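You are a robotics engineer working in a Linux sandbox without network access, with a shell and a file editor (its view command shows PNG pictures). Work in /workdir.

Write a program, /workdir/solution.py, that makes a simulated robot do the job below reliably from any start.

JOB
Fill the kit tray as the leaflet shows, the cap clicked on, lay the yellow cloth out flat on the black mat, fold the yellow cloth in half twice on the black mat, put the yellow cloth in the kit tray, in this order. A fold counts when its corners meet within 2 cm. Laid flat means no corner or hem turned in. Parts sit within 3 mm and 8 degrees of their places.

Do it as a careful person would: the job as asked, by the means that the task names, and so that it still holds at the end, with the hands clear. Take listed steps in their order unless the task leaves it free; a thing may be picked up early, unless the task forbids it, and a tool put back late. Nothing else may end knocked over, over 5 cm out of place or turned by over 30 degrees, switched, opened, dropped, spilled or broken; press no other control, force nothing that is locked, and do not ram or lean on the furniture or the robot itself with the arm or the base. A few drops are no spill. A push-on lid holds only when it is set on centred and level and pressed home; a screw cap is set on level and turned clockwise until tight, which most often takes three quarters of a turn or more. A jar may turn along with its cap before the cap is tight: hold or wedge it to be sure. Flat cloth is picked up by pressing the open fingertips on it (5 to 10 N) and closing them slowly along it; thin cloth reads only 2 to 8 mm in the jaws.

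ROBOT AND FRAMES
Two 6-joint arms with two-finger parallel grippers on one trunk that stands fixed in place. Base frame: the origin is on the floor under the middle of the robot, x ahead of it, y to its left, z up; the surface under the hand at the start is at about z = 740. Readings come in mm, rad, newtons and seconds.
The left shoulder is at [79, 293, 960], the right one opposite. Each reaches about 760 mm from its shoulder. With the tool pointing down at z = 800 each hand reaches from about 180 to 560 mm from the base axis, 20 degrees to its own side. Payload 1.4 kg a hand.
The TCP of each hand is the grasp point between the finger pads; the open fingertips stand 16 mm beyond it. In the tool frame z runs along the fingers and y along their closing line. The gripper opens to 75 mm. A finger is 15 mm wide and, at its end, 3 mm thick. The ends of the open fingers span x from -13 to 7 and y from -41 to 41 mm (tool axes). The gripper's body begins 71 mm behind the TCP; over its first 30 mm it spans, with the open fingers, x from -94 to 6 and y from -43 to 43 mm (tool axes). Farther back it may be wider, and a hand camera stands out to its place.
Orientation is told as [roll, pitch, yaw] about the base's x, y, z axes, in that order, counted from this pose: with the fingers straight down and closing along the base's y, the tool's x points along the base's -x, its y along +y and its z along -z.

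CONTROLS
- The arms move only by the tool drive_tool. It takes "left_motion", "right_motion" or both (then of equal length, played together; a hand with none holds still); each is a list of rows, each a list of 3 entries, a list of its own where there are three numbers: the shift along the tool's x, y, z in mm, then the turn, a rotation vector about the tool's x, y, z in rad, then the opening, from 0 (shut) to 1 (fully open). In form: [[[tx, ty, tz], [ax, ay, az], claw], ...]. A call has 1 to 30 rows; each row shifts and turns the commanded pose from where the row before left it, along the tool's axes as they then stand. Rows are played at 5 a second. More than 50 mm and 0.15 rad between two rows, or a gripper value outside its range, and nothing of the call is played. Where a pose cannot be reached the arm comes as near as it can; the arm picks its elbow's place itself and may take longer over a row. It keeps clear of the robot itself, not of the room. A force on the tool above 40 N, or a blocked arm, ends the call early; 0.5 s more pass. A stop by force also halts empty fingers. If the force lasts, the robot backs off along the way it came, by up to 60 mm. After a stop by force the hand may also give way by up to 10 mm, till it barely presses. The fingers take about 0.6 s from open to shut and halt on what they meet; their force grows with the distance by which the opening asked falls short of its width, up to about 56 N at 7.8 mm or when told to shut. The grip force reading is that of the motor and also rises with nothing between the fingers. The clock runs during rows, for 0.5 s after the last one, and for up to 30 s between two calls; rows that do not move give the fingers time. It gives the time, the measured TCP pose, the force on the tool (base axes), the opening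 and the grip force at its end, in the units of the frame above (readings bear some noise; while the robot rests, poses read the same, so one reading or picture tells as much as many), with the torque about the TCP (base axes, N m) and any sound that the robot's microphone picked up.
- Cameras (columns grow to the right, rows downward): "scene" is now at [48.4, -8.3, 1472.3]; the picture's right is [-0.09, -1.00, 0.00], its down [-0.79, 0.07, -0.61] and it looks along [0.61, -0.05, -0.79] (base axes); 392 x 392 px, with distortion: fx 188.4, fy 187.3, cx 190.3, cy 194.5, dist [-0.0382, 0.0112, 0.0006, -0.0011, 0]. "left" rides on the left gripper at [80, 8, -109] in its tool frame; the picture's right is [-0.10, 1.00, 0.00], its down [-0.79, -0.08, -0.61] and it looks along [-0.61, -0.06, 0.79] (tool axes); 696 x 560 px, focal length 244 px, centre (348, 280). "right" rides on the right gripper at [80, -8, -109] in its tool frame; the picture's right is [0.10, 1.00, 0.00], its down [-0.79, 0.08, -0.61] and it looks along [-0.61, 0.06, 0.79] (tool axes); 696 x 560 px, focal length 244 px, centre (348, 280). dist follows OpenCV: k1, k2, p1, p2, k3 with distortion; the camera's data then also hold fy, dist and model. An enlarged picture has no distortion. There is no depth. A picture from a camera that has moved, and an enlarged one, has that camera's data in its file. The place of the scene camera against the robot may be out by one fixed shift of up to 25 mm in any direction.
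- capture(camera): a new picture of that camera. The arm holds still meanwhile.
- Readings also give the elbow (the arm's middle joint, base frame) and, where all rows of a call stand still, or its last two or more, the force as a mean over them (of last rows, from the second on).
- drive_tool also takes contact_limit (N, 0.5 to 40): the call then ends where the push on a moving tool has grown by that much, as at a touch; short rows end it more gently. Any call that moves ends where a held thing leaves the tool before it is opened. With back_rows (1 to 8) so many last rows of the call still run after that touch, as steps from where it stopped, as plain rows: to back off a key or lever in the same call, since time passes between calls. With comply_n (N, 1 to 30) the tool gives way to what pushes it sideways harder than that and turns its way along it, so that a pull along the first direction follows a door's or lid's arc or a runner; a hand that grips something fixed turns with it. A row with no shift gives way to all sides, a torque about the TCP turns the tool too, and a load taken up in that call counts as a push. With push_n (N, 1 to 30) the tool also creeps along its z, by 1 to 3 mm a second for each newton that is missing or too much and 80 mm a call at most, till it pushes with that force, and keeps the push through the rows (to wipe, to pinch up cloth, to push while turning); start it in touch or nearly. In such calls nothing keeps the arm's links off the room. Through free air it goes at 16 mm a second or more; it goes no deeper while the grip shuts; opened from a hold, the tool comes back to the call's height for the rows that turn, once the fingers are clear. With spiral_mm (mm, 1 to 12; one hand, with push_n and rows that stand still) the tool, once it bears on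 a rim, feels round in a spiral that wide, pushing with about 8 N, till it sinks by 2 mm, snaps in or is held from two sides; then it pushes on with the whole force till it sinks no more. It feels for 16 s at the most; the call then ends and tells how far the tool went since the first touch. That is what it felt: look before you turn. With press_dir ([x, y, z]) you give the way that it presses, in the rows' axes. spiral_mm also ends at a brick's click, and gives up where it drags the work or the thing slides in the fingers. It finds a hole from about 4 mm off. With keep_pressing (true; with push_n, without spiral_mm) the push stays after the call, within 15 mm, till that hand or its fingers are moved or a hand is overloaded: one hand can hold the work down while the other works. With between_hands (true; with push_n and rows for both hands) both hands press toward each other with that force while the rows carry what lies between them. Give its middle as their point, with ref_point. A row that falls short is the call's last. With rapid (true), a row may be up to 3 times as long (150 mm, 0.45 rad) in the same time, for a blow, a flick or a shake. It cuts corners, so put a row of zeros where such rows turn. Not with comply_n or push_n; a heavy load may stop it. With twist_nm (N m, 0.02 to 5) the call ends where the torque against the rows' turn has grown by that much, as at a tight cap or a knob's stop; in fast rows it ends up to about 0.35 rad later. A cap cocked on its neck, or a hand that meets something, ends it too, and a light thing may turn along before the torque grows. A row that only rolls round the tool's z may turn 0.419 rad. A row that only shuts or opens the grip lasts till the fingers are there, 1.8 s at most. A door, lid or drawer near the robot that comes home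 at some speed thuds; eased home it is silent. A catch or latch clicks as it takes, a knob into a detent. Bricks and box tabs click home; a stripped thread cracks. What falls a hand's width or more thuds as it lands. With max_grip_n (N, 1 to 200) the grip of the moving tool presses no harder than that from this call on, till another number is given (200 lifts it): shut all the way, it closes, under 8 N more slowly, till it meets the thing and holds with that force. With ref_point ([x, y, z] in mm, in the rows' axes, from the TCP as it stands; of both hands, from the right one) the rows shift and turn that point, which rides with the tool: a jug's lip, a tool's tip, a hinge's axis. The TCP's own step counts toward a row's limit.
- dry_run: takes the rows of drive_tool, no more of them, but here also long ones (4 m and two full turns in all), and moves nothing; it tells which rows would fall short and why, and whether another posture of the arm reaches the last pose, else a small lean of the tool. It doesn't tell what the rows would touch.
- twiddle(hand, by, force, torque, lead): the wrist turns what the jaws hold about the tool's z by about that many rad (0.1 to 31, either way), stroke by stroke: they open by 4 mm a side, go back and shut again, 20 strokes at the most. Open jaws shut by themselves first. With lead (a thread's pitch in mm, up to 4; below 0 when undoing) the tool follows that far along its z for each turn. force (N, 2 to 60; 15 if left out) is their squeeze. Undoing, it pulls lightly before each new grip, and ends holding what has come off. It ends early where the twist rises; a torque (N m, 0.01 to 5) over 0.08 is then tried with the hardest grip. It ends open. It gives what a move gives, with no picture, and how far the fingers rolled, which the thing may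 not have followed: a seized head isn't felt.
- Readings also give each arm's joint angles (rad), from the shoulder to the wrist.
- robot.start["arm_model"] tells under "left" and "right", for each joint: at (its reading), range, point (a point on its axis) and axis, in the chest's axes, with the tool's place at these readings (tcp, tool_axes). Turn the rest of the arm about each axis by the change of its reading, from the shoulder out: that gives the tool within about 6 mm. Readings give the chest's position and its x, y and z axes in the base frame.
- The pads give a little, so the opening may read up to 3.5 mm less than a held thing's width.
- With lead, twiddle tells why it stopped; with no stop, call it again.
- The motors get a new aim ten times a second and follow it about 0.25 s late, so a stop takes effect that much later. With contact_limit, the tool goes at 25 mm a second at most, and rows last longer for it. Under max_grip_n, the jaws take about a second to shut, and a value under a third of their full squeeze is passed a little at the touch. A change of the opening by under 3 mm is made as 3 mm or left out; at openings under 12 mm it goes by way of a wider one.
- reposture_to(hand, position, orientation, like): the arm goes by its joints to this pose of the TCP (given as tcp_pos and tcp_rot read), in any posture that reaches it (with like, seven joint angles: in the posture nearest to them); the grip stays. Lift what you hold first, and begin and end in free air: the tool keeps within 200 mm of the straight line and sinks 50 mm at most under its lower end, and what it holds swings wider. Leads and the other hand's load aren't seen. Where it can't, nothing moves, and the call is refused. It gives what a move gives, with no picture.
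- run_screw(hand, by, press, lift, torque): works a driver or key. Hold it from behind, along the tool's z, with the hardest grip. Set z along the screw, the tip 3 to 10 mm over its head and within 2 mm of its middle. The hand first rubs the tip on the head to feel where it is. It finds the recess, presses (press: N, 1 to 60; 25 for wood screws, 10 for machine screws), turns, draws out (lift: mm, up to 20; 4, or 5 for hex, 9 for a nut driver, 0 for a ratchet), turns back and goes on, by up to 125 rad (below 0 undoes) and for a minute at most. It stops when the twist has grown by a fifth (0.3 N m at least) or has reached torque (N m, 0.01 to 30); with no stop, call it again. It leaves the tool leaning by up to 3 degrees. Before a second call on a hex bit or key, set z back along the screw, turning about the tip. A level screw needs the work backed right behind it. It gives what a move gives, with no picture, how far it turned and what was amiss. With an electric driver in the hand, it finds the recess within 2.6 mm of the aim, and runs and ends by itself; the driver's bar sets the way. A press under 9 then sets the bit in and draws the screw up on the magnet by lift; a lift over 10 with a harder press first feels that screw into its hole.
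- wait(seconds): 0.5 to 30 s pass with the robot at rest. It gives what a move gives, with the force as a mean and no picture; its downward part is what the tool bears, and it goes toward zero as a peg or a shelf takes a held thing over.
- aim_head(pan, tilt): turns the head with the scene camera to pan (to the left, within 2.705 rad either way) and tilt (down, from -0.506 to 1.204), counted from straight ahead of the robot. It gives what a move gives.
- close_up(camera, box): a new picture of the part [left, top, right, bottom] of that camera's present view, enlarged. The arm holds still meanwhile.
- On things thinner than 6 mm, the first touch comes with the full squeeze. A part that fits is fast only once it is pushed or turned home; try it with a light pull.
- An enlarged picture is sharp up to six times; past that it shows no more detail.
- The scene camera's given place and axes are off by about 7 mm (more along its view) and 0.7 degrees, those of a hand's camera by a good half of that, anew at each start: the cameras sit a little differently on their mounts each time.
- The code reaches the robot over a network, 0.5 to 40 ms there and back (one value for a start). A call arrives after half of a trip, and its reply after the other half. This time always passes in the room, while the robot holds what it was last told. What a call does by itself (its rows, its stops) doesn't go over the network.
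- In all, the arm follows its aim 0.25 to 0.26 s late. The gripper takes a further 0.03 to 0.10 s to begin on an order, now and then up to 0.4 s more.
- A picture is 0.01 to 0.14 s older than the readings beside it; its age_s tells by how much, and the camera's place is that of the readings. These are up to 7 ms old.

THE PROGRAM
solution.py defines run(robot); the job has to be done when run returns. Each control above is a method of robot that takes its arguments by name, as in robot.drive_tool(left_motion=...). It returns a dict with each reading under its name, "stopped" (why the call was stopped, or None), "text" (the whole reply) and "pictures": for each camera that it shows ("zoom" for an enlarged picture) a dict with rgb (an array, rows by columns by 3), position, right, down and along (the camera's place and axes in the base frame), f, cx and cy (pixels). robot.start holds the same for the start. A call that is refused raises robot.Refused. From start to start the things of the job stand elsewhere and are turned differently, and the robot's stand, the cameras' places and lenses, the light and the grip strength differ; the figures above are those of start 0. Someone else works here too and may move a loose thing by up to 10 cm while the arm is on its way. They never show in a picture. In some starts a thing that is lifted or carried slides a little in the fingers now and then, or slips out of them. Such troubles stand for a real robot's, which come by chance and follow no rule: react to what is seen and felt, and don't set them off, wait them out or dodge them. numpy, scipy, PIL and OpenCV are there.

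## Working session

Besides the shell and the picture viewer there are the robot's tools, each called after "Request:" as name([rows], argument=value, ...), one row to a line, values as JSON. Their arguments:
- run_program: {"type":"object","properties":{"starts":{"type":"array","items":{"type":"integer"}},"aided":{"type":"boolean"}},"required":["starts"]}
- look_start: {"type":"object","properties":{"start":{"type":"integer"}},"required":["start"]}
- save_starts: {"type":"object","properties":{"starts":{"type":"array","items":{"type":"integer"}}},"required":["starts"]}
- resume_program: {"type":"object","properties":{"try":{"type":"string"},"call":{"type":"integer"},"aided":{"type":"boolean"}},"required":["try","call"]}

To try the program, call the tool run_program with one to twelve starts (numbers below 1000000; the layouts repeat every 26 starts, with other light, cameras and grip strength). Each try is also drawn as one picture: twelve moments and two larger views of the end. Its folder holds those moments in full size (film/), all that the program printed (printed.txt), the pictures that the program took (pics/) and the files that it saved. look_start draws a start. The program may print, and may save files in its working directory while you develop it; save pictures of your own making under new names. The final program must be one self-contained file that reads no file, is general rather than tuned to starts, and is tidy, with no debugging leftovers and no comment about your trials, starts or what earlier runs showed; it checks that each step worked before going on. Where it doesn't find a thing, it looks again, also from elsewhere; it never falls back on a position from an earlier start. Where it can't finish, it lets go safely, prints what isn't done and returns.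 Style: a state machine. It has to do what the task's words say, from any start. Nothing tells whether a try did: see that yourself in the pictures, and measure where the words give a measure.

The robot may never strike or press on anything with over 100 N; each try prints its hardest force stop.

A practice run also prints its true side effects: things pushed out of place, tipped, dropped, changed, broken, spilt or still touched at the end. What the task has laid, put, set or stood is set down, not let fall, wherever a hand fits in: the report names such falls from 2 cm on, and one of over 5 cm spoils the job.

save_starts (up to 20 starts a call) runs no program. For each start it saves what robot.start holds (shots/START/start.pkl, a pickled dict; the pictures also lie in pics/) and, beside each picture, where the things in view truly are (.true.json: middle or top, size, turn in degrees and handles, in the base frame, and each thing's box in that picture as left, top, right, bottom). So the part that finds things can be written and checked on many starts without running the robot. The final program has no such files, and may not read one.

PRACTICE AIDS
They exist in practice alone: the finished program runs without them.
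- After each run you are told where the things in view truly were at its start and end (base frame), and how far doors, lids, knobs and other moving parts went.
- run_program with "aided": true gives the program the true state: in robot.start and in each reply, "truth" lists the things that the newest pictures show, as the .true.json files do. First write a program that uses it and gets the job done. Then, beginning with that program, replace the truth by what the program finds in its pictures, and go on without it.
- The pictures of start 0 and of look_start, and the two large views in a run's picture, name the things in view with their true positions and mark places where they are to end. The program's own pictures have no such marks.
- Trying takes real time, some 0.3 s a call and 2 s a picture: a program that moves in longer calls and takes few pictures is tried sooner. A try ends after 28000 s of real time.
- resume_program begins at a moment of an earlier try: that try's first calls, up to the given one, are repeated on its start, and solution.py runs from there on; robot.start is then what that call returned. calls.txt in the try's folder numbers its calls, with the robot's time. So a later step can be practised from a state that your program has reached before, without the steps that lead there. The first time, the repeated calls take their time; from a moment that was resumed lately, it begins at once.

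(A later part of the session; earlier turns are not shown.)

```bash
cd /workdir; cat src/20_arm.py src/30_rig.py
```

```text
# ---------------------------------------------------------------- one arm

class Arm:
    """An arm's kinematics, with the errors of its readings as they are learnt from pictures."""

    # Joint offsets, give of the joints under the hand's weight, the arm's mount, the camera's mount.
    USUAL = np.r_[np.zeros(6), 0, 0.02, 0.03, 0.11, 0.11, 0, np.zeros(12)]
    SPREAD = np.r_[0.015, 0.015, 0.025, 0.05, 0.03, 0.07, 1e-4, 0.015, 0.02, 0.04, 0.05, 0.03,
                   20, 20, 8, 0.015, 0.02, 0.02, 5, 4, 5, 0.008, 0.008, 0.008]
    PLAY = np.r_[[0.8] * 3, [0.002] * 3]
    STIFFNESS = np.array([80, 80, 80, 20, 20, 20]) * 1000.0
    # Balls (x, y, z, radius in the tool's axes) that cover the hand behind its fingertips, and its camera.
    HAND = np.array([[-20, -20, -45, 26], [-20, 20, -45, 26], [-18, -24, -88, 30], [-18, 24, -88, 30],
                     [-68, -24, -88, 30], [-68, 24, -88, 30], [-44, 0, -130, 38], [-44, 0, -170, 38], [-44, 0, -225, 40],
                     [10, 0, -135, 16], [45, 0, -125, 16], [86, 0, -116, 26]], float)

    def __init__(self, name, start):
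        model = start["arm_model"][name]
        self.name, self.side = name, 1 if name == "left" else -1
        self.joints = [i for i, axis in enumerate(model["axis"]) if any(axis)]
        chest = np.array(start["chest position"], float)
        self.axis = unit(np.array(model["axis"])[self.joints])
        self.point = np.array(model["point"])[self.joints] + chest
        self.home = np.array(model["at"])[self.joints]
        self.limits = np.array(model["range"])[self.joints]
        self.rest = (np.array(model["tcp"]) + chest, Rotation.from_matrix(np.array(model["tool_axes"]).T).as_matrix())
        self.base = self.point[0, :2]
        self.measure_links()
        self.error = self.USUAL.copy()
        self.doubt = np.diag(self.SPREAD ** 2)
        self.sightings, self.tip_rays = [], None
        self.q = self.home.copy()
        self.update(start)
        view = View(start["pictures"][name])
        position, axes = self.reading
        self.mount = (axes.T @ (view.position - position), axes.T @ view.axes)
        self.friction = np.array([3.0, 11.0, 7.0, 5.0, 6.0, 4.0]) / 1000
        self.claw = self.gap / FULL_GAP
        self.rest_here()

    def rest_here(self):
        """Go on from where the hand is; the robot's own commanded pose is then known only roughly."""
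        self.aim, self.lead = self.q.copy(), np.zeros(6)
        self.command, self.in_step = self.reading, False

    def row_to(self, q, claw):
        """The next row for drive_tool; it leads each moving joint by as much as its friction holds it back."""
        moved = q - self.aim
        self.lead = self.lead + np.minimum(np.abs(moved) / 0.004, 1) * (self.friction * np.sign(moved) - self.lead)
        self.aim, self.claw = q, float(np.clip(claw, 0, 1))
        step = twist_between(self.command, self.chain(np.clip(q + self.lead, *self.limits.T))[:2])
        step = step / max(1, norm(step[:3]) / 48, norm(step[3:]) / 0.145)
        axes, self.command = self.command[1], shifted(self.command, step)
        return [(step[:3] @ axes).tolist(), (step[3:] @ axes).tolist(), self.claw]

    def give(self, q, force):
        """How far the joints' aims must lie beyond a touch at q for the hand to push with this force."""
        position, _, axes, points = self.true_chain(q)
        return np.cross(axes, position - points) @ force / self.STIFFNESS

    def measure_links(self):
        position, tool = self.rest
        wrist = self.point[5] + self.axis[5] * ((self.point[4] - self.point[5]) @ self.axis[5])
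        self.wrist = (wrist - position) @ tool
        self.lengths = norm(np.diff(np.vstack([self.point[1:4], wrist]), axis=0))
        self.home_angles = self.link_angles(position, tool)[0]
        nudged = [self.link_angles(*self.chain(q)[:2])[0] for q in self.home + 0.05 * np.eye(6)]
        self.senses = np.sign(np.diag(wrap(nudged - self.home_angles)))

    def update(self, reply):
        name = self.name
        axes = Rotation.from_euler("xyz", reply[name + "_tcp_rot"]).as_matrix() @ TOOL_DOWN
        self.reading = (np.array(reply[name + "_tcp_pos"], float), axes)
        self.q = self.solve(self.reading, np.array(reply[name + "_joint angles"])[self.joints], self.chain)[0]
        self.gap = float(reply[name + "_finger_gap"])
        self.force = np.array(reply[name + "_contact_force"], float)

    def chain(self, q):
        """TCP, tool axes, joint axes and joint points as the robot itself reckons them."""
        turn, shift = np.eye(3), np.zeros(3)
        axes, points = np.empty((6, 3)), np.empty((6, 3))
        for i, angle in enumerate(q - self.home):
            axes[i], points[i] = turn @ self.axis[i], turn @ self.point[i] + shift
            turn = turn @ rot(self.axis[i] * angle)
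            shift = points[i] - turn @ self.point[i]
        return turn @ self.rest[0] + shift, turn @ self.rest[1], axes, points

    def levers(self, q):
        position, tool, axes, points = self.chain(q)
        arms = (position + tool @ [-25, 0, -130] - points) / 1000
        return axes[:, 1] * arms[:, 0] - axes[:, 0] * arms[:, 1]

    def true_chain(self, q):
        """The same in the world, where they truly are."""
        e = self.error
        position, tool, axes, points = self.chain(q + e[:6] + e[6:12] * self.levers(q))
        turn, pivot = rot(e[15:18]), self.point[0]
        return (turn @ (position - pivot) + pivot + e[12:15], turn @ tool, axes @ turn.T,
                (points - pivot) @ turn.T + pivot + e[12:15])

    def solve(self, pose, q, chain):
        """Joint angles near q for a pose, and whether they reach it."""
        weight = np.array([1, 1, 1, 200, 200, 200.0])
        for _ in range(25):
            position, tool, axes, points = chain(q)
            miss = twist_between((position, tool), pose) * weight
            if np.abs(miss).max() < 0.05:
                return q, True
            slope = np.vstack([np.cross(axes, position - points).T, axes.T]) * weight[:, None]
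            step = np.linalg.solve(slope.T @ slope + 20 * np.eye(6), slope.T @ miss)
            moved = np.clip(q + step / max(1, np.abs(step).max() / 0.5), *self.limits.T)
            if np.abs(moved - q).max() < 2e-4:
                return moved, np.abs(miss).max() < 0.3
            q = moved
        return q, False

    def link_angles(self, position, tool):
        """The angles that the links make for any number of poses, and whether the arm is long enough."""
        wrist = position + tool @ self.wrist - self.point[0]
        azimuth = np.arctan2(wrist[..., 1], wrist[..., 0])
        out = np.stack([np.cos(azimuth), np.sin(azimuth), 0 * azimuth], -1)
        across = np.cross(UP, out)
        fingers = tool[..., 2]
        bend = np.sum(fingers * across, -1)
        hand = unit(fingers - bend[..., None] * across)
        hinge = np.cross(across, hand)
        upper, fore, palm = self.lengths
        span = wrist - palm * hand + self.point[0] - self.point[1, 2] * UP
        span = np.sum((span - np.r_[self.base, 0]) * out, -1) - norm(self.point[1, :2] - self.base), span[..., 2]
        cosine = (span[0] ** 2 + span[1] ** 2 - upper ** 2 - fore ** 2) / (2 * upper * fore)
        elbow = np.arccos(np.clip(cosine, -1, 1))
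        shoulder = np.arctan2(*span) - np.arctan2(fore * np.sin(elbow), upper + fore * np.cos(elbow))
        pitch = np.arctan2(np.sum(hand * out, -1), hand[..., 2]) - shoulder - elbow
        roll = np.arctan2(-np.sum(hinge * tool[..., 1], -1), np.sum(hinge * tool[..., 0], -1))
        return np.stack([azimuth, shoulder, elbow, pitch, np.arcsin(np.clip(bend, -1, 1)), roll], -1), np.abs(cosine) < 1

    def rough_joints(self, position, tool):
        """Joint readings, to a degree or so, for any number of true poses, and the room that they leave."""
        turn = rot(self.error[15:18])
        position = (position - self.point[0] - self.error[12:15]) @ turn + self.point[0]
        angles, within = self.link_angles(position, turn.T @ tool)
        q = self.home + self.senses * wrap(angles - self.home_angles) - self.error[:6]
        return q, np.where(within, self.room(q), -1.0)

    def reach(self, pose, margin=0.06):
        """Joint readings that truly give this pose with room to spare, or None."""
        q, room = self.rough_joints(*pose)
        if room < margin - 0.1:
            return None
        q, reached = self.solve(pose, np.clip(q, *self.limits.T), self.true_chain)
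        return q if reached and self.room(q) >= margin else None

    def room(self, q):
        """How far the joints are from their ends, and the elbow from being stretched."""
        ends = np.minimum(q - self.limits[:, 0], self.limits[:, 1] - q)
        return np.minimum(ends.min(-1), q[..., 2] - 0.3)

    @property
    def pose(self):
        return self.true_chain(self.q)[:2]

    @property
    def goal(self):
        """Where the hand was last sent."""
        return self.true_chain(self.aim)[:2]

    @property
    def camera_mount(self):
        return shifted(self.mount, self.error[18:])

    def camera(self, pose):
        position, axes = self.camera_mount
        return pose[0] + pose[1] @ position, pose[1] @ axes

    def joints_in(self, view):
        """The joint readings at which a picture of this hand's camera was taken."""
        axes = view.axes @ self.mount[1].T
        return self.solve((view.position - axes @ self.mount[0], axes), self.q, self.chain)[0]

    def camera_slope(self, q):
        """The camera's pose, and how it changes with each of the errors."""
        position, tool, axes, points = self.true_chain(q)
        camera = self.camera((position, tool))
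        joints = np.vstack([np.cross(axes, camera[0] - points).T, axes.T])
        base = np.eye(6)
        base[:3, 3:] = np.cross(np.eye(3), camera[0] - points[0]).T
        return camera, np.hstack([joints, joints * self.levers(q), base, np.kron(np.eye(2), tool)])

    def slack(self, q):
        """About how far, as an angle, the camera may be from where it is reckoned."""
        slope = self.camera_slope(q)[1]
        spread = np.sqrt(np.diag(slope @ self.doubt @ slope.T) + self.PLAY ** 2)
        return max(norm(spread[:3]) / 300, norm(spread[3:]))

    def learn(self, q, camera, information):
        play = np.diag(self.PLAY ** 2)
        self.sightings.append((q, camera, np.linalg.solve(np.eye(6) + information @ play, information)))
        self.refit()

    def refit(self):
        for _ in range(3):
            normal = np.diag(self.SPREAD ** -2.0)
            pull = normal @ (self.USUAL - self.error)
            for q, camera, information in self.sightings:
                reckoned, slope = self.camera_slope(q)
                miss = twist_between(reckoned, camera)
                weighted = slope.T @ information / (1 + miss @ information @ miss / 30)
                normal, pull = normal + weighted @ slope, pull + weighted @ miss
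            if self.tip_rays is not None:
                miss = self.tip_misfit(self.error[18:])
                slope = np.zeros((len(miss), len(self.error)))
                slope[:, 18:] = np.array([(self.tip_misfit(self.error[18:] + d) - miss) / 1e-4
                                          for d in np.eye(6) * 1e-4]).T
                normal, pull = normal + slope.T @ slope, pull - slope.T @ miss
            self.doubt = np.linalg.inv(normal)
            self.error = self.error + self.doubt @ pull

    def tip_directions(self, twist):
        """Where the open fingertips' near corners lie for a camera that sits off its mount by twist."""
        position, axes = shifted(self.mount, twist)
        local = (np.array([[6.0, -38.7, TIP], [6.0, 38.7, TIP]]) - position) @ axes
        return local[:, :2] / local[:, 2:]

    def tip_misfit(self, twist):
        return (self.tip_directions(twist) - self.tip_rays).ravel() / 0.001

    def fingers(self, gap):
        """Corner points, in the tool's axes, of the two fingers and of the gripper's body."""
        finger = np.array([[6, 0, TIP], [6, 3, TIP], [-13, 0, TIP], [-13, 3, TIP],
                           [8, 0, -62], [8, 20, -62], [-50, 0, -62], [-50, 20, -62]]) + [0, gap / 2, 0]
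        body = np.array(list(itertools.product([8, -94], [-58, 58], [-62, -135])), float)
        return finger, finger * [1, -1, 1], body

    def outline(self, pose, gap=FULL_GAP):
        """Points on the fingers, the gripper's body and the camera, in the world."""
        camera = self.mount[0] + np.array(list(itertools.product([-22, 22], repeat=3)))
        return pose[0] + np.vstack(self.fingers(gap) + (camera,)) @ pose[1].T

    def hulls(self):
        """Point sets whose convex hulls cover the whole arm as it stands."""
        position, tool, _, points = self.true_chain(self.q)
        cube = np.array(list(itertools.product([-1, 1], repeat=3)), float)
        hulls = [position + part @ tool.T for part in self.fingers(self.gap)]
        mount = position + tool @ [-10, 0, -125]
        links = [(points[0], points[1], 50), (points[1], points[2], 42), (points[2], points[3], 50),
                 (points[3], points[4], 42), (points[4], position + tool @ [-44, 0, -100], 32),
                 (mount, position + tool @ self.mount[0], 20)]
        return hulls + [np.vstack([a + cube * size, b + cube * size]) for a, b, size in links]

    def balls(self, q):
        """Centres and radii of balls that cover the arm."""
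        position, tool, _, points = self.true_chain(q)
        links = np.vstack([np.linspace(points[1], points[2], 5), np.linspace(points[2], points[3], 7)[1:], points[4]])
        return (np.vstack([links, position + self.HAND[:, :3] @ tool.T, position]),
                np.r_[np.full(len(links) - 1, 42.0), 50, self.HAND[:, 3], 25])


def ball_gap(first, second):
    return (norm(first[0][:, None] - second[0]) - first[1][:, None] - second[1]).min()


# ---------------------------------------------------------------- both arms and the cameras

class Rig:
    """Moves the arms to true poses and takes pictures whose camera poses are true."""

    def __init__(self, robot):
        self.robot = robot
        self.arms = [Arm(name, robot.start) for name in HANDS]
        self.left, self.right = self.arms
        self.reply = robot.start
        self.mat = None
        self.scene = robot.start["pictures"]["scene"]
        self.scene_error = np.zeros(6)
        self.obstacles = {}

    def other(self, arm):
        return self.right if arm is self.left else self.left

    def heard(self, reply):
        self.reply = reply
        for arm in self.arms:
            arm.update(reply)
        return reply

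    def play(self, paths, claws=None, **options):
        """Drive along paths of joint readings of equal length; True if the call ran to its end."""
        count = len(next(iter(paths.values())))
        for first in range(0, count, 30):
            motions = {}
            for arm, path in paths.items():
                claw = np.broadcast_to((claws or {}).get(arm, arm.claw), count)
< truncated lines 294-318 >
...np.zeros(6), not self.reply["stopped"]

    @staticmethod
    def joint_path(arm, poses):
        path = []
        for pose in poses:
            q = arm.reach(pose, -0.02)
            if q is None:
                raise Trouble(f"the {arm.name} hand cannot reach {np.round(pose[0])}")
            path.append(q)
        return path

    def move(self, goals, step=20.0, claws=None, **options):
        """Move hands in straight lines through their lists of poses, in step with each other."""
        poses = {arm: [] for arm in goals}
        starts = {arm: arm.goal for arm in goals}
        for ends in zip(*goals.values()):
            twists = {arm: twist_between(starts[arm], end) for arm, end in zip(goals, ends)}
            count = max(max(norm(t[:3]) / step, norm(t[3:]) / min(0.105, step / 150)) for t in twists.values())
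            count = max(int(np.ceil(count)), 1)
            for arm, end in zip(goals, ends):
                poses[arm] += [shifted(starts[arm], twists[arm] * (i + 1) / count) for i in range(count)]
                starts[arm] = end
        return self.play({arm: self.joint_path(arm, poses[arm]) for arm in goals}, claws, **options)

    def line(self, arm, *poses, step=20.0, claw=None, **options):
        return self.move({arm: poses}, step, None if claw is None else {arm: claw}, **options)

    def shift(self, arm, offset, **options):
        position, axes = arm.goal
        return self.line(arm, (position + offset, axes), **options)

    def grip(self, claws, rows=4, **options):
        return self.play({arm: [arm.aim] * rows for arm in claws}, claws, **options)

    def settle(self, *arms, within=2.0):
        """Lead the joints on until friction no longer keeps the hands off their aims."""
        for _ in range(4):
            off = [arm for arm in arms if norm(arm.pose[0] - arm.goal[0]) > within]
            for arm in off:
                arm.lead = arm.lead + np.clip(arm.aim - arm.q, -0.02, 0.02)
            if not off or not self.play({arm: [arm.aim] for arm in off}):
                return

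    def swing_path(self, arm, start, end, step):
        """A path by the joints that sinks no lower than the line between its ends."""
        heights = [arm.true_chain(q)[0][2] for q in (start, end)]
        for count in itertools.count(1):
            path = [start + (end - start) * i / count for i in range(count + 1)]
            poses = [arm.chain(q)[:2] for q in path]
            twists = np.array([twist_between(a, b) for a, b in zip(poses, poses[1:])])
            if norm(twists[:, :3]).max() < step and norm(twists[:, 3:]).max() < 0.105:
                break
        for i in range(1, count):
            position, axes = arm.true_chain(path[i])[:2]
            lack = heights[0] + (heights[1] - heights[0]) * i / count - position[2]
            raised = arm.reach((position + UP * lack, axes), -0.02) if lack > 0 else None
            path[i] = path[i] if raised is None else raised
        return path[1:]

    def in_turns(self, left, right):
        """The two arms' paths, with pauses where they would come too near each other; None if there is no way."""
        balls = [[arm.balls(q) for q in path] for arm, path in zip(self.arms, (left, right))]
        gaps = np.array([[ball_gap(a, b) for b in balls[1]] for a in balls[0]])
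        least = min(20.0, gaps[0, 0] - 1, gaps[-1, -1] - 1)
        ways = {(0, 0): []}
        for i, j in zip(*np.nonzero(gaps >= least)):
            before = [ways[cell] for cell in ((i - 1, j), (i, j - 1), (i - 1, j - 1)) if cell in ways]
            if before:
                ways[i, j] = min(before, key=len) + [(i, j)]
        way = ways.get((len(left) - 1, len(right) - 1))
        return way and {self.left: [left[i] for i, _ in way], self.right: [right[j] for _, j in way]}

    def swing(self, goals, step=34.0, claws=None):
        """Take hands through free air to joint readings."""
        self.sync(*goals)
        paths = self.in_turns(*[[arm.aim] + (self.swing_path(arm, arm.aim, goals[arm], step) if arm in goals else [])
                                for arm in self.arms])
        if paths is None:
            raise Trouble("the arms are in each other's way")
        if not self.play({arm: paths[arm] for arm in goals}, claws):
            raise Trouble("an arm was stopped on its way: " + str(self.reply["stopped"]))
        for arm in goals:
            lag = np.clip(arm.aim - arm.q, -0.01, 0.01) * arm.lead / arm.friction
            arm.friction = np.clip(arm.friction + 0.15 * lag * arm.in_step, 0.001, 0.03)

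    def park(self, *arms):
        """Swing the arms out to their sides, high above the bench."""
        self.swing({arm: np.array([-1.15, -0.1, 1.8, 1.35, 1.57, 0.0]) for arm in arms})

    def clearance(self, positions, axes, ignore=(), wall=None):
        """For any number of hand poses, how far the hand keeps from the bench, the trunk and what stands about.

        A wall (a point and a normal) is an upright plane that the hand has to stay in front of."""
        centres = positions[..., None, :] + Arm.HAND[:, :3] @ np.swapaxes(axes, -1, -2)
        beam = self.shelf().max(0)
        gaps = [centres[..., 2] - TABLE_Z, norm(np.maximum(centres - beam, 0)[..., ::2]), norm(centres[..., :2]) - 90]
        gaps += [norm(centres[..., :2] - arm.base) - 75 for arm in self.arms]
        if wall is not None:
            gaps.append((centres[..., :2] - wall[0]) @ wall[1])
        for name, (frame, half, height) in self.obstacles.items():
            if name not in ignore:
                beyond = np.concatenate([np.abs(frame.local(centres)) - half, centres[..., 2:] - TABLE_Z - height], -1)
                gaps.append(norm(np.maximum(beyond, 0)))
        return (np.min(gaps, 0) - Arm.HAND[:, 3]).min(-1)

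    def allows(self, arm, positions, axes, room=0.12, clear=12.0, **options):
        return (arm.rough_joints(positions, axes)[1] > room) & (self.clearance(positions, axes, **options) > clear)

    def apart(self, left, right):
        """The gap between the two arms at these joint readings."""
        return ball_gap(self.left.balls(left), self.right.balls(right))

    def hand_view(self, arm, box=None, learn=True):
        if box is None:
            view = View(self.robot.capture(camera=arm.name)["pictures"][arm.name])
        else:
            view = View(self.robot.close_up(camera=arm.name, box=[int(v) for v in box])["pictures"]["zoom"])
        q = arm.joints_in(view)
        view.hand = arm.true_chain(q)[:2]
        view.position, view.axes = arm.camera(view.hand)
        for part in arm.fingers(arm.gap):
            view.hide(view.hand[0] + part @ view.hand[1].T, view.f * 0.012)
        if learn and self.learn_from(arm, q, view):
            view.hand = arm.true_chain(q)[:2]
            view.position, view.axes = arm.camera(view.hand)
        return view

    def learn_from(self, arm, q, view):
        """Improve the arm's calibration by the mat's edges in a picture."""
        slack = 2 * arm.slack(q)
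        guesses = [None]
        if slack > 0.05:
            guesses += [np.r_[0, 0, 0, turn] for turn in np.vstack([np.eye(3), -np.eye(3)]) * slack / 3]
        fits = [fit_to_mat(view, self.mat, min(slack, 0.08), guess) for guess in guesses]
        camera, information, counts = max(fits, key=lambda fit: fit[2].sum())
        enough = np.sum(counts >= 10) >= 3 and counts.sum() >= 80 if slack > 0.05 else counts.sum() >= 25
        if enough:
            arm.learn(q, camera, information)
        return enough

    def aim_head(self, xy):
        offset = at(xy) - self.scene["position"]
        self.heard(self.robot.aim_head(pan=heading(offset), tilt=float(np.arctan2(-offset[2], norm(offset[:2])))))
        self.scene = self.robot.capture(camera="scene")["pictures"]["scene"]

    def scene_view(self, points=None):
        """An undistorted picture of the scene camera, enlarged round these points."""
        whole = View(self.scene)
        size = np.array(whole.gray.shape[::-1])
        box = np.r_[0, 0, size]
        if points is not None:
            pixels = whole.project(points, shifted((whole.position, whole.axes), self.scene_error))
            half = np.clip(np.ptp(pixels, axis=0).max() / 2 + 2, size.min() / 12, size.min() / 2)
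            middle = np.clip((pixels.min(0) + pixels.max(0)) / 2, half, size - half)
            box = np.r_[middle - half, middle + half]
        view = View(self.robot.close_up(camera="scene", box=[int(round(v)) for v in box])["pictures"]["zoom"])
        view.position, view.axes = shifted((view.position, view.axes), self.scene_error)
        for arm in self.arms:
            for hull in arm.hulls():
                view.hide(hull)
        view.hide(self.shelf(12))
        return view

    def shelf(self, margin=0):
        """Corners of the beam that carries the two arms."""
        shift = np.mean([arm.error[12:15] for arm in self.arms], 0)
        top = self.left.point[0, 2] - 20
        return shift + np.array(list(itertools.product([-120, 160 + margin], [-420, 420], [top - 60, top])))

    def locate_mat(self):
        """Find the mat with the scene camera and calibrate that camera on it."""
        for spot in ([430, 0], [430, 250], [430, -250]):
            self.aim_head(spot)
            self.mat = find_mat(self.scene_view(at(Frame(spot, 0).world(box_corners([330, 560])))))
            if self.mat is None:
                continue
            self.aim_head(self.mat.world([80, 60]))
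            view = self.scene_view(at(self.mat.world(box_corners(MAT_HALF + 50))))
            camera, _, counts = fit_to_mat(view, self.mat, 0.02)
            if np.sum(counts >= 10) >= 3:
                self.scene_error = twist_between((view.position, view.axes), camera)
                return
        raise Trouble("the black mat was not found")

    def survey_poses(self, arm, count):
        """Joint readings, as unlike as can be, from which the hand's camera sees much of the mat."""
        generator = np.random.default_rng(0)
        outline = at(polygon_samples(self.mat.world(box_corners(MAT_HALF)), 8)[0])
        candidates = []
        for _ in range(4000):
            xy = arm.base + generator.uniform(230, 620) * towards(
                heading(self.mat.xy - arm.base) + generator.uniform(-0.9, 0.9))
            yaw = heading(xy - arm.base) + generator.uniform(-1.4, 1.4)
            pose = (at(xy, generator.uniform(150, 300)),
                    hand_axes(yaw, generator.uniform(-0.3, 0.8)) @ rot([generator.uniform(-0.45, 0.45), 0, 0]))
            position, axes = arm.camera(pose)
            local = (outline - position) @ axes
            u, v = (local[:, :2] / np.maximum(local[:, 2:], 1)).T
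            seen = (np.abs(u) < 1.25) & (v > -1.0) & (v < np.where(np.abs(u) < 0.6, 0.0, 0.3))
            hand = arm.outline(pose)
            if (seen.reshape(4, -1).sum(1).min() < 3 or seen.sum() < 22 or hand[:, 2].min() < TABLE_Z + 130
                    or hand[:, 0].min() < 190 or self.mat.local(hand)[:, 0].max() > 300):
                continue
            q = arm.reach(pose, 0.15)
            if q is not None:
                candidates.append((q, arm.camera_slope(q)[1] / arm.PLAY[:, None]))
            if len(candidates) >= 90:
                break
        normal, chosen = np.linalg.inv(arm.doubt), []
        while candidates and len(chosen) < count:
            gains = [np.linalg.slogdet(normal + slope.T @ slope)[1] for _, slope in candidates]
            q, slope = candidates.pop(int(np.argmax(gains)))
            normal = normal + slope.T @ slope
            chosen.append(q)
        return chosen

    def locate_fingers(self, arm):
        """Learn how the camera sits on the hand from the fingertips, held up before the room's walls."""
        brightest = 0
        for swing, wrist in itertools.product((0.0, 0.4, -0.5, -1.0), (0.2, -0.3)):
            self.swing({arm: np.array([swing, -0.3, 1.9, wrist, 1.57, 0.0])}, claws={arm: 1.0})
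            view = self.hand_view(arm, [248, 190, 448, 350], learn=False)
            brightest = np.maximum(brightest, view.gray)
            arm.tip_rays = fingertip_rays(brightest, view, arm.tip_directions(np.zeros(6)))
            if arm.tip_rays is not None:
                return arm.refit()
        raise Trouble(f"the {arm.name} camera does not show its fingertips")

    def calibrate(self, arm):
        """Look at the mat from several postures; gives the pictures, with their true camera poses."""
        poses, views = self.survey_poses(arm, 7), []
        while poses:
            q = poses.pop(int(np.argmin([np.abs(q - arm.aim).max() for q in poses])))
            self.swing({arm: q})
            views.append((arm.q.copy(), self.hand_view(arm)))
        if len(arm.sightings) < 4:
            raise Trouble(f"the {arm.name} camera does not show the mat")
        for q, view in views:
            view.position, view.axes = arm.camera(arm.true_chain(q)[:2])
            view.position, view.axes = fit_to_mat(view, self.mat, 0.01)[0]
        return [view for _, view in views]


def fingertip_rays(gray, view, expected):
    """Directions, in the camera's axes, of the two fingertips where they stand before a light ground."""
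    gray = cv2.GaussianBlur(gray, (0, 0), 1.0)
    dark, light = np.percentile(gray[-len(gray) // 5:], 10), np.percentile(gray, 75)
    shade = np.clip((gray - dark) / (light - dark) * 2.5 - 0.4, 0, 1)
    size = int(0.04 * view.f)
    half = size // 2
    v, u = np.mgrid[-5 * size:5 * size + 1, -3 * size:3 * size + 1]
    rays = []
    for side, ray in zip((-1, 1), expected):
        # A fingertip is the point of a long dark wedge that leans inwards.
        across, near = u * side, np.maximum(np.abs(u), np.abs(v)) <= size
        finger = (v > 2) & (across > 0.05 * v - 3) & (across < 0.5 * v)
        ground = near & ((v < -3) | (across < -0.3 * v - size / 3) | (across > v + size / 3))
        kernel = ground / ground.sum() - finger / finger.sum() - (finger & near) / (finger & near).sum()
        score = cv2.filter2D(shade, -1, kernel.astype(np.float32))
        score[:, np.abs((np.arange(gray.shape[1]) - view.centre[0]) / view.f - ray[0]) > 0.1] = 0
        score[:size] = score[-size:] = 0
        row, column = np.unravel_index(score.argmax(), score.shape)
        if score[row, column] < 0.75:
            return None
        patch = shade[row - half:row + half, column - half:column + half] < 0.5
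        labels = ndimage.label(patch)[0]
        rows, columns = np.nonzero(patch & (labels == labels[-1, half + side * half // 4]))
        if len(rows) == 0 or rows.min() == 0:
            return None
        point = rows < rows.min() + 0.008 * view.f
        tip = np.array([column + columns[point].mean(), row + rows.min() - 0.5]) - half
        rays.append((tip - view.centre) / view.f)
    spread = np.abs(np.diff(rays - expected, axis=0))
    return np.array(rays) if (spread < [0.07, 0.02]).all() else None
```

```bash
cd /workdir; cat src/55_cloth_sight.py src/60_cloth_moves.py
```

```text
# ---------------------------------------------------------------- seeing cloth

def yellowness(rgb):
    return (np.minimum(rgb[..., 0], 1.5 * rgb[..., 1]) - rgb[..., 2] - np.maximum(rgb[..., 1] - rgb[..., 0], 0)) / (rgb.mean(-1) + 30)


def resample(contour, step=1.0):
    """Evenly spaced points along a closed contour."""
    closed = np.vstack([contour, contour[:1]])
    way = np.r_[0, np.cumsum(norm(np.diff(closed, axis=0)))]
    marks = np.arange(0, way[-1] - step / 2, step)
    return np.stack([np.interp(marks, way, values) for values in closed.T], -1)


def area(contour):
    return cross2(contour, np.roll(contour, -1, 0)).sum() / 2


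def cloth_outline(view, height=1.0):
    """The counter-clockwise outline of the largest yellow thing, taken to lie at this height, or None."""
    zoom = 3
    shade = cv2.resize(yellowness(view.rgb), None, fx=zoom, fy=zoom, interpolation=cv2.INTER_CUBIC)
    mask = cv2.morphologyEx((shade > 0.6).astype(np.uint8), cv2.MORPH_OPEN, np.ones((3, 3)))
    contours = cv2.findContours(mask, cv2.RETR_EXTERNAL, cv2.CHAIN_APPROX_NONE)[0]
    outlines = [view.on_table((contour[:, 0] + 0.5) / zoom - 0.5, height) for contour in contours]
    outline = max(outlines, key=lambda points: abs(area(points)), default=None)
    if outline is None or abs(area(outline)) < 2500:
        return None
    outline = ndimage.gaussian_filter1d(outline, 1.5, axis=0, mode="wrap")
    return resample(outline if area(outline) > 0 else outline[::-1])


class Corner:
    """A jutting point of an outline, with the lines of the two edges that meet there."""

    def __init__(self, outline, index):
        self.index, self.xy = index, outline[index]
        lines, self.waver = [], 0.0
        for sense in (1, -1):
            points = outline[(index + sense * np.arange(4, 22)) % len(outline)]
            middle = points.mean(0)
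            along = np.linalg.svd(points - middle)[2][0]
            along = along * np.sign(along @ (middle - self.xy))
            self.waver = max(self.waver, np.std(cross2(along, points - middle)))
            lines.append((middle, along))
        (a, self.ahead), (b, self.behind) = lines
        self.angle = (heading(self.behind) - heading(self.ahead)) % (2 * np.pi)
        self.inward = towards(heading(self.ahead) + self.angle / 2)
        apex = a + self.ahead * cross2(b - a, self.behind) / max(cross2(self.ahead, self.behind), 0.05)
        self.blunt = norm(outline - apex).min()
        self.trueness = float(np.exp(-((self.angle - np.pi / 2) / 0.35) ** 2 - (self.blunt / 1.5) ** 2 - (self.waver / 0.6) ** 2))


def find_corners(outline):
    before, after = np.roll(outline, 9, 0) - outline, np.roll(outline, -9, 0) - outline
    bend = np.arctan2(cross2(-before, after), np.sum(-before * after, -1))
    peaks = (bend == ndimage.maximum_filter1d(bend, 21, mode="wrap")) & (bend > 0.45)
    return [Corner(outline, index) for index in np.flatnonzero(peaks)]


def pinch_spot(view, near, outward, line, opening):
    """The place farthest out along outward, round near, where both open fingertips land on the cloth, or None."""
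    steps = np.arange(-100, 101.0)
    cells = near + np.stack(np.meshgrid(steps, steps, indexing="ij"), -1)
    pixels = view.project(at(cells, 2))
    cloth = (sample(yellowness(view.rgb), pixels) > 0.6) & view.sees(pixels)
    depth = ndimage.distance_transform_edt(ndimage.binary_closing(cloth, iterations=2))
    firm = np.min([ndimage.shift(depth, line * share * opening, order=1) for share in (-0.5, 0, 0.5)], 0) >= 9
    firm &= norm(cells - near) < 65
    return cells[firm][(cells[firm] @ outward).argmax()] if firm.any() else None


class Sheet:
    """The outline of the cloth as it lies, with the four points that jut out most."""

    def __init__(self, outline):
        self.outline, self.area = outline, area(outline)
        centre, _, angle = cv2.minAreaRect(outline.astype(np.float32))
        local = Frame(centre, np.radians(angle)).local(outline)
        self.corners = outline[(local @ box_corners([1, 1]).T).argmax(0)]
        self.centre = self.corners.mean(0)
        self.edges = np.roll(self.corners, -1, 0) - self.corners
        self.sides = norm(self.edges)
        self.diagonals = norm(self.corners[:2] - self.corners[2:])

# ---------------------------------------------------------------- handling cloth

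PINCH_GAP = 50.0


def tcp_for(tips, axes):
    """The TCP that puts the lowest point of the shut fingertips at tips."""
    return tips - axes @ [-3.0, 0.0, TIP] + UP * 10 * np.abs(axes[..., 2, :1])


def walls(spots):
    """For each of two hands at {arm: point}, the plane midway between them."""
    if len(spots) == 1:
        return dict.fromkeys(spots)
    middle = np.mean([spot[:2] for spot in spots.values()], 0)
    return {arm: (middle, unit(spot[:2] - middle)) for arm, spot in spots.items()}


class ClothHands:
    """Pinches cloth and carries it along paths of the fingertips."""

    TURN, TILT, ROLL = grid(np.arange(-4, 5) * 0.2, np.arange(-9, 13) * 0.1, np.arange(-4, 5) * 0.24)
    SWIVELS = Rotation.from_euler("ZXY", np.stack([TURN, ROLL, -TILT], -1)).as_matrix()

    def __init__(self, rig):
        self.rig = rig
        self.yaw, self.axes, self.bite = {}, {}, {}

    def tip(self, arm):
        position, axes = arm.goal
        return position - tcp_for(np.zeros(3), axes)

    def postures(self, arm, xy, closing=None, leeway=0.0):
        """Ways to pinch at xy as (cost, yaw, axes, joints); closing is the line on which the jaws are to shut."""
        out = heading(xy - arm.base)
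        yaws = out + np.arange(-18, 19) * 0.1
        if closing is not None:
            offs = np.arange(-int(leeway / 0.1), int(leeway / 0.1) + 1) * 0.1
            yaws = heading(closing) + np.r_[offs + np.pi / 2, offs - np.pi / 2]
        yaw, tilt = grid(out + wrap(yaws - out), np.arange(-0.5, 0.96, 0.05))
        axes = hand_axes(yaw, tilt)
        good = np.all([self.rig.allows(arm, tcp_for(at(xy, h), axes), axes) for h in (0, 50)], 0)
        cost = 0.5 * np.abs(tilt) + 0.1 * (yaw - out) ** 2
        if closing is not None:
            cost = cost + 4 * (towards(yaw) @ closing) ** 2
        joints = arm.rough_joints(tcp_for(at(xy), axes), axes)[0]
        best = {}
        for i in sorted(np.flatnonzero(good), key=cost.__getitem__):
            best.setdefault((yaw[i], round(tilt[i] / 0.1)), i)
        return [(cost[i], yaw[i], axes[i], joints[i]) for i in best.values()]

    def plan(self, spots, closings=None, leeway=0.0):
        """The cost and the postures for pinching at {arm: xy}, or None."""
        options = [self.postures(arm, xy, (closings or {}).get(arm), leeway) for arm, xy in spots.items()]
        choices = sorted(itertools.product(*options), key=lambda choice: sum(way[0] for way in choice))
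        for choice in choices[:400]:
            ways = dict(zip(spots, choice))
            if len(ways) == 1 or self.rig.apart(ways[self.rig.left][3], ways[self.rig.right][3]) > 25:
                return sum(way[0] for way in choice), ways
        return None

    def pose(self, arm, xy, height):
        return tcp_for(at(xy, height), self.axes[arm]), self.axes[arm]

    def slide(self, strokes, push, gaps=None, rows=7, others=None):
        """Press the fingertips on the bench and draw them along {arm: (from, to)} while the jaws go through gaps."""
        paths = dict(others or {})
        for arm, (start, end) in strokes.items():
            touches = self.rig.joint_path(arm, [self.pose(arm, xy, 2) for xy in np.linspace(start, end, rows + 1)])
            paths[arm] = [q + arm.give(q, -UP * push) for q in touches]
        claws = None if gaps is None else dict.fromkeys(strokes, np.linspace(*gaps, rows + 1) / FULL_GAP)
        return self.rig.play(paths, claws)

    def shove_plan(self, tracks, turn):
        """The cost and the hands' axes for drawing shut fingertips along {arm: points} while they turn, or None."""
        options = []
        for arm, points in tracks.items():
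            out = np.arctan2(*(points - arm.base).T[::-1])
            swing, tilt = grid(np.arange(-6, 7) * 0.3, np.arange(0, 0.91, 0.15))
            axes = hand_axes(out.mean() + swing[:, None] + turn * np.linspace(-0.5, 0.5, len(points)), tilt[:, None], out)
            good = np.all([self.rig.allows(arm, tcp_for(at(points, h), axes), axes) for h in (0, 60)], (0, 2))
            joints = arm.rough_joints(tcp_for(at(points), axes), axes)[0]
            options.append([(0.5 * tilt[i] + 0.1 * swing[i] ** 2, axes[i], joints[i]) for i in np.flatnonzero(good)])
        for choice in sorted(itertools.product(*options), key=lambda choice: sum(way[0] for way in choice))[:200]:
            joints = {arm: way[2] for arm, way in zip(tracks, choice)}
            if len(tracks) == 1 or all(self.rig.apart(joints[self.rig.left][i], joints[self.rig.right][i]) > 25
                                       for i in (0, len(points) // 2, -1)):
                return sum(way[0] for way in choice), {arm: way[1] for arm, way in zip(tracks, choice)}
        return None

    def shove(self, tracks, axes, push=4.0):
        """Press shut fingertips on the cloth and draw it along {arm: points}."""
        rig, starts = self.rig, {arm: points[0] for arm, points in tracks.items()}
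        self.approach(starts, {arm: (0, 0, axes[arm][0]) for arm in tracks}, 0)
        self.hover(starts, 16)
        rig.settle(*starts, within=2.5)
        self.hover(starts, 2, step=6)
        self.slide({arm: (xy, xy) for arm, xy in starts.items()}, push, rows=1)
        aims = {arm: points[-1] for arm, points in tracks.items()}
        ends = {arm: aims[arm] + self.touch(arm) - starts[arm] for arm in tracks}
        touches = {arm: rig.joint_path(arm, zip(tcp_for(at(tracks[arm], 2), axes[arm]), axes[arm])) for arm in tracks}
        rig.play({arm: [q + arm.give(q, -UP * push) for q in touches[arm]] for arm in tracks})
        self.axes = {arm: axes[arm][-1] for arm in tracks}
        for _ in range(3):
            strokes = {arm: (xy, xy + ends[arm] - self.touch(arm)) for arm, xy in aims.items()}
            if max(norm(end - start) for start, end in strokes.values()) < 2:
                break
            self.slide(strokes, push, rows=1)
            aims = {arm: end for arm, (_, end) in strokes.items()}
        ends = {arm: self.touch(arm) for arm in tracks}
        self.hover(ends, 4, step=50)
        self.hover(ends, 50)

    def touch(self, arm):
        """Where over the bench the fingertips are."""
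        position, axes = arm.pose
        return (position - tcp_for(np.zeros(3), axes))[:2]

    def hover(self, spots, height, **options):
        self.rig.move({arm: [self.pose(arm, xy, height)] for arm, xy in spots.items()}, **options)

    def approach(self, spots, ways, opening):
        for arm in spots:
            self.yaw[arm], self.axes[arm] = ways[arm][1:3]
        self.rig.swing({arm: self.rig.joint_path(arm, [self.pose(arm, xy, 60)])[0] for arm, xy in spots.items()},
                       claws=dict.fromkeys(spots, opening / FULL_GAP))

    def pinch(self, spots, opening, push=6.0, yielding=None):
        """Pinch the cloth at {arm: xy}, while a hand that holds it already gives slack; True if all hold it."""
        rig, still = self.rig, {arm: (xy, xy) for arm, xy in spots.items()}
        self.hover(spots, 16, claws=dict.fromkeys(spots, opening / FULL_GAP))
        rig.settle(*spots, within=2.5)
        self.hover(spots, 2, step=6)
        self.slide(still, push, rows=2)
        others = {}
        if yielding is not None:
            start = self.tip(yielding)[:2]
            slack = unit(next(iter(spots.values())) - start) * opening / 2
            others[yielding] = rig.joint_path(yielding, [self.pose(yielding, start + slack * min(i / 5, 1), 8) for i in range(1, 9)])
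        if not self.slide(still, push, (opening, 0), others=others):
            rig.sync(*spots)
            self.slide(still, push, (0, 0), 4)
        self.hover(spots, 8, claws=dict.fromkeys(spots, 0))
        return self.holds(*spots)

    def take(self, arm, near, outward, opening=42.0, yielding=None):
        """With the hand hovering near it, pinch the point of the cloth that juts outward; True if it holds."""
        for attempt in range(3):
            view = self.rig.hand_view(arm, learn=False)
            spot = pinch_spot(view, near, outward, unit(self.axes[arm][:2, 1]), opening)
            if spot is None:
                return False
            self.hover({arm: spot}, 50, claws={arm: opening / FULL_GAP})
            if self.pinch({arm: spot}, opening, yielding=yielding):
                self.bite[arm] = opening
                return True
            opening, near, yielding = opening + 10, spot, None
            self.hover({arm: spot}, 60, claws={arm: opening / FULL_GAP})
        return False

    def spread(self, outward, opening=PINCH_GAP):
        """Let go by undoing the pinch: press on the cloth and draw the outer fingers along {arm: outward}."""
        self.axes = {arm: arm.goal[1] for arm in outward}
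        spots = {arm: self.tip(arm)[:2] for arm in outward}
        ends = {}
        for arm, axes in self.axes.items():
            ends[arm] = spots[arm] + axes[:2, 1] * np.sign(axes[:2, 1] @ outward[arm]) * (opening / 2 + 5)
        self.hover(spots, 2, step=6)
        self.slide({arm: (xy, xy) for arm, xy in spots.items()}, 4, rows=2)
        self.slide({arm: (spots[arm], ends[arm]) for arm in spots}, 4, (0, opening + 8))
        self.hover(ends, 4)
        self.hover(ends, 50)

    def holds(self, *arms):
        return all(0.5 < arm.gap < 25 for arm in arms)

    def carry_axes(self, arm, tip, turn, wall=None):
        """The hand's possible axes at a point of a path, and what they cost in twist of the pinched cloth."""
        axes = rot_z(self.yaw[arm] + turn) @ self.SWIVELS @ rot_z(-self.yaw[arm]) @ self.axes[arm]
        cost = self.TURN ** 2 + 0.5 * self.TILT ** 2 + 0.5 * self.ROLL ** 2
        return axes, np.where(self.rig.allows(arm, tcp_for(tip, axes), axes, 0.16, 13, wall=wall), cost, np.inf)

    def carry(self, paths, turn=0.0, level=False, trail=None, step=20.0, **options):
        """Take the fingertips along {arm: points} while the hands turn.

        Level ends with both fingertips equally high; with trail, the fingers lean that way to lay the ridge over."""
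        points = np.array([[self.tip(arm)] + list(path) for arm, path in paths.items()])
        way = np.r_[0, np.cumsum(norm(np.diff(points, axis=1)).max(0) + 1e-6)]
        marks = np.concatenate([np.linspace(a, b, int((b - a) / 50) + 2)[1:] for a, b in zip(way, way[1:])])
        tips = {arm: np.stack([np.interp(marks, way, values) for values in path.T], -1) for arm, path in zip(paths, points)}
        goals = {}
        for arm in paths:
            before, total, steps = arm.goal[1][None], np.zeros(1), []
            for i, mark in enumerate(marks):
                wall = walls({other: tips[other][i] for other in paths})[arm]
                axes, cost = self.carry_axes(arm, tips[arm][i], turn * mark / way[-1], wall)
                if level and i == len(marks) - 1:
                    cost = np.where(self.ROLL == 0, cost + 8 * self.TURN ** 2, np.inf)
                if trail is not None:
                    lean = self.ROLL * (left_of(towards(self.yaw[arm])) @ trail)
                    cost = cost + 30 * (self.TURN ** 2 + self.TILT ** 2) - lean * (0.5 + 4 * (i == len(marks) - 1))
                axes, cost = axes[cost < np.inf], cost[cost < np.inf]
                if len(cost) == 0:
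                    raise Trouble(f"the {arm.name} hand cannot reach {np.round(tips[arm][i])}")
                sums = total + 4 * (3 - axes.reshape(-1, 9) @ before.reshape(-1, 9).T)
                steps.append((axes, sums.argmin(1)))
                before, total = axes, sums.min(1) + cost
            index, goals[arm] = total.argmin(), []
            for tip, (axes, back) in zip(tips[arm][::-1], steps[::-1]):
                goals[arm].insert(0, (tcp_for(tip, axes[index]), axes[index]))
                index = back[index]
            self.yaw[arm], self.axes[arm] = self.yaw[arm] + turn, rot_z(turn) @ self.axes[arm]
        if not self.rig.move(goals, step, **options):
            raise Trouble("a hand was stopped: " + str(self.rig.reply["stopped"]))

    def let_go(self, *arms, opening=PINCH_GAP):
        self.rig.grip(dict.fromkeys(arms, opening / FULL_GAP), 3)
        self.carry({arm: [self.tip(arm) + UP * 70] for arm in arms})
```

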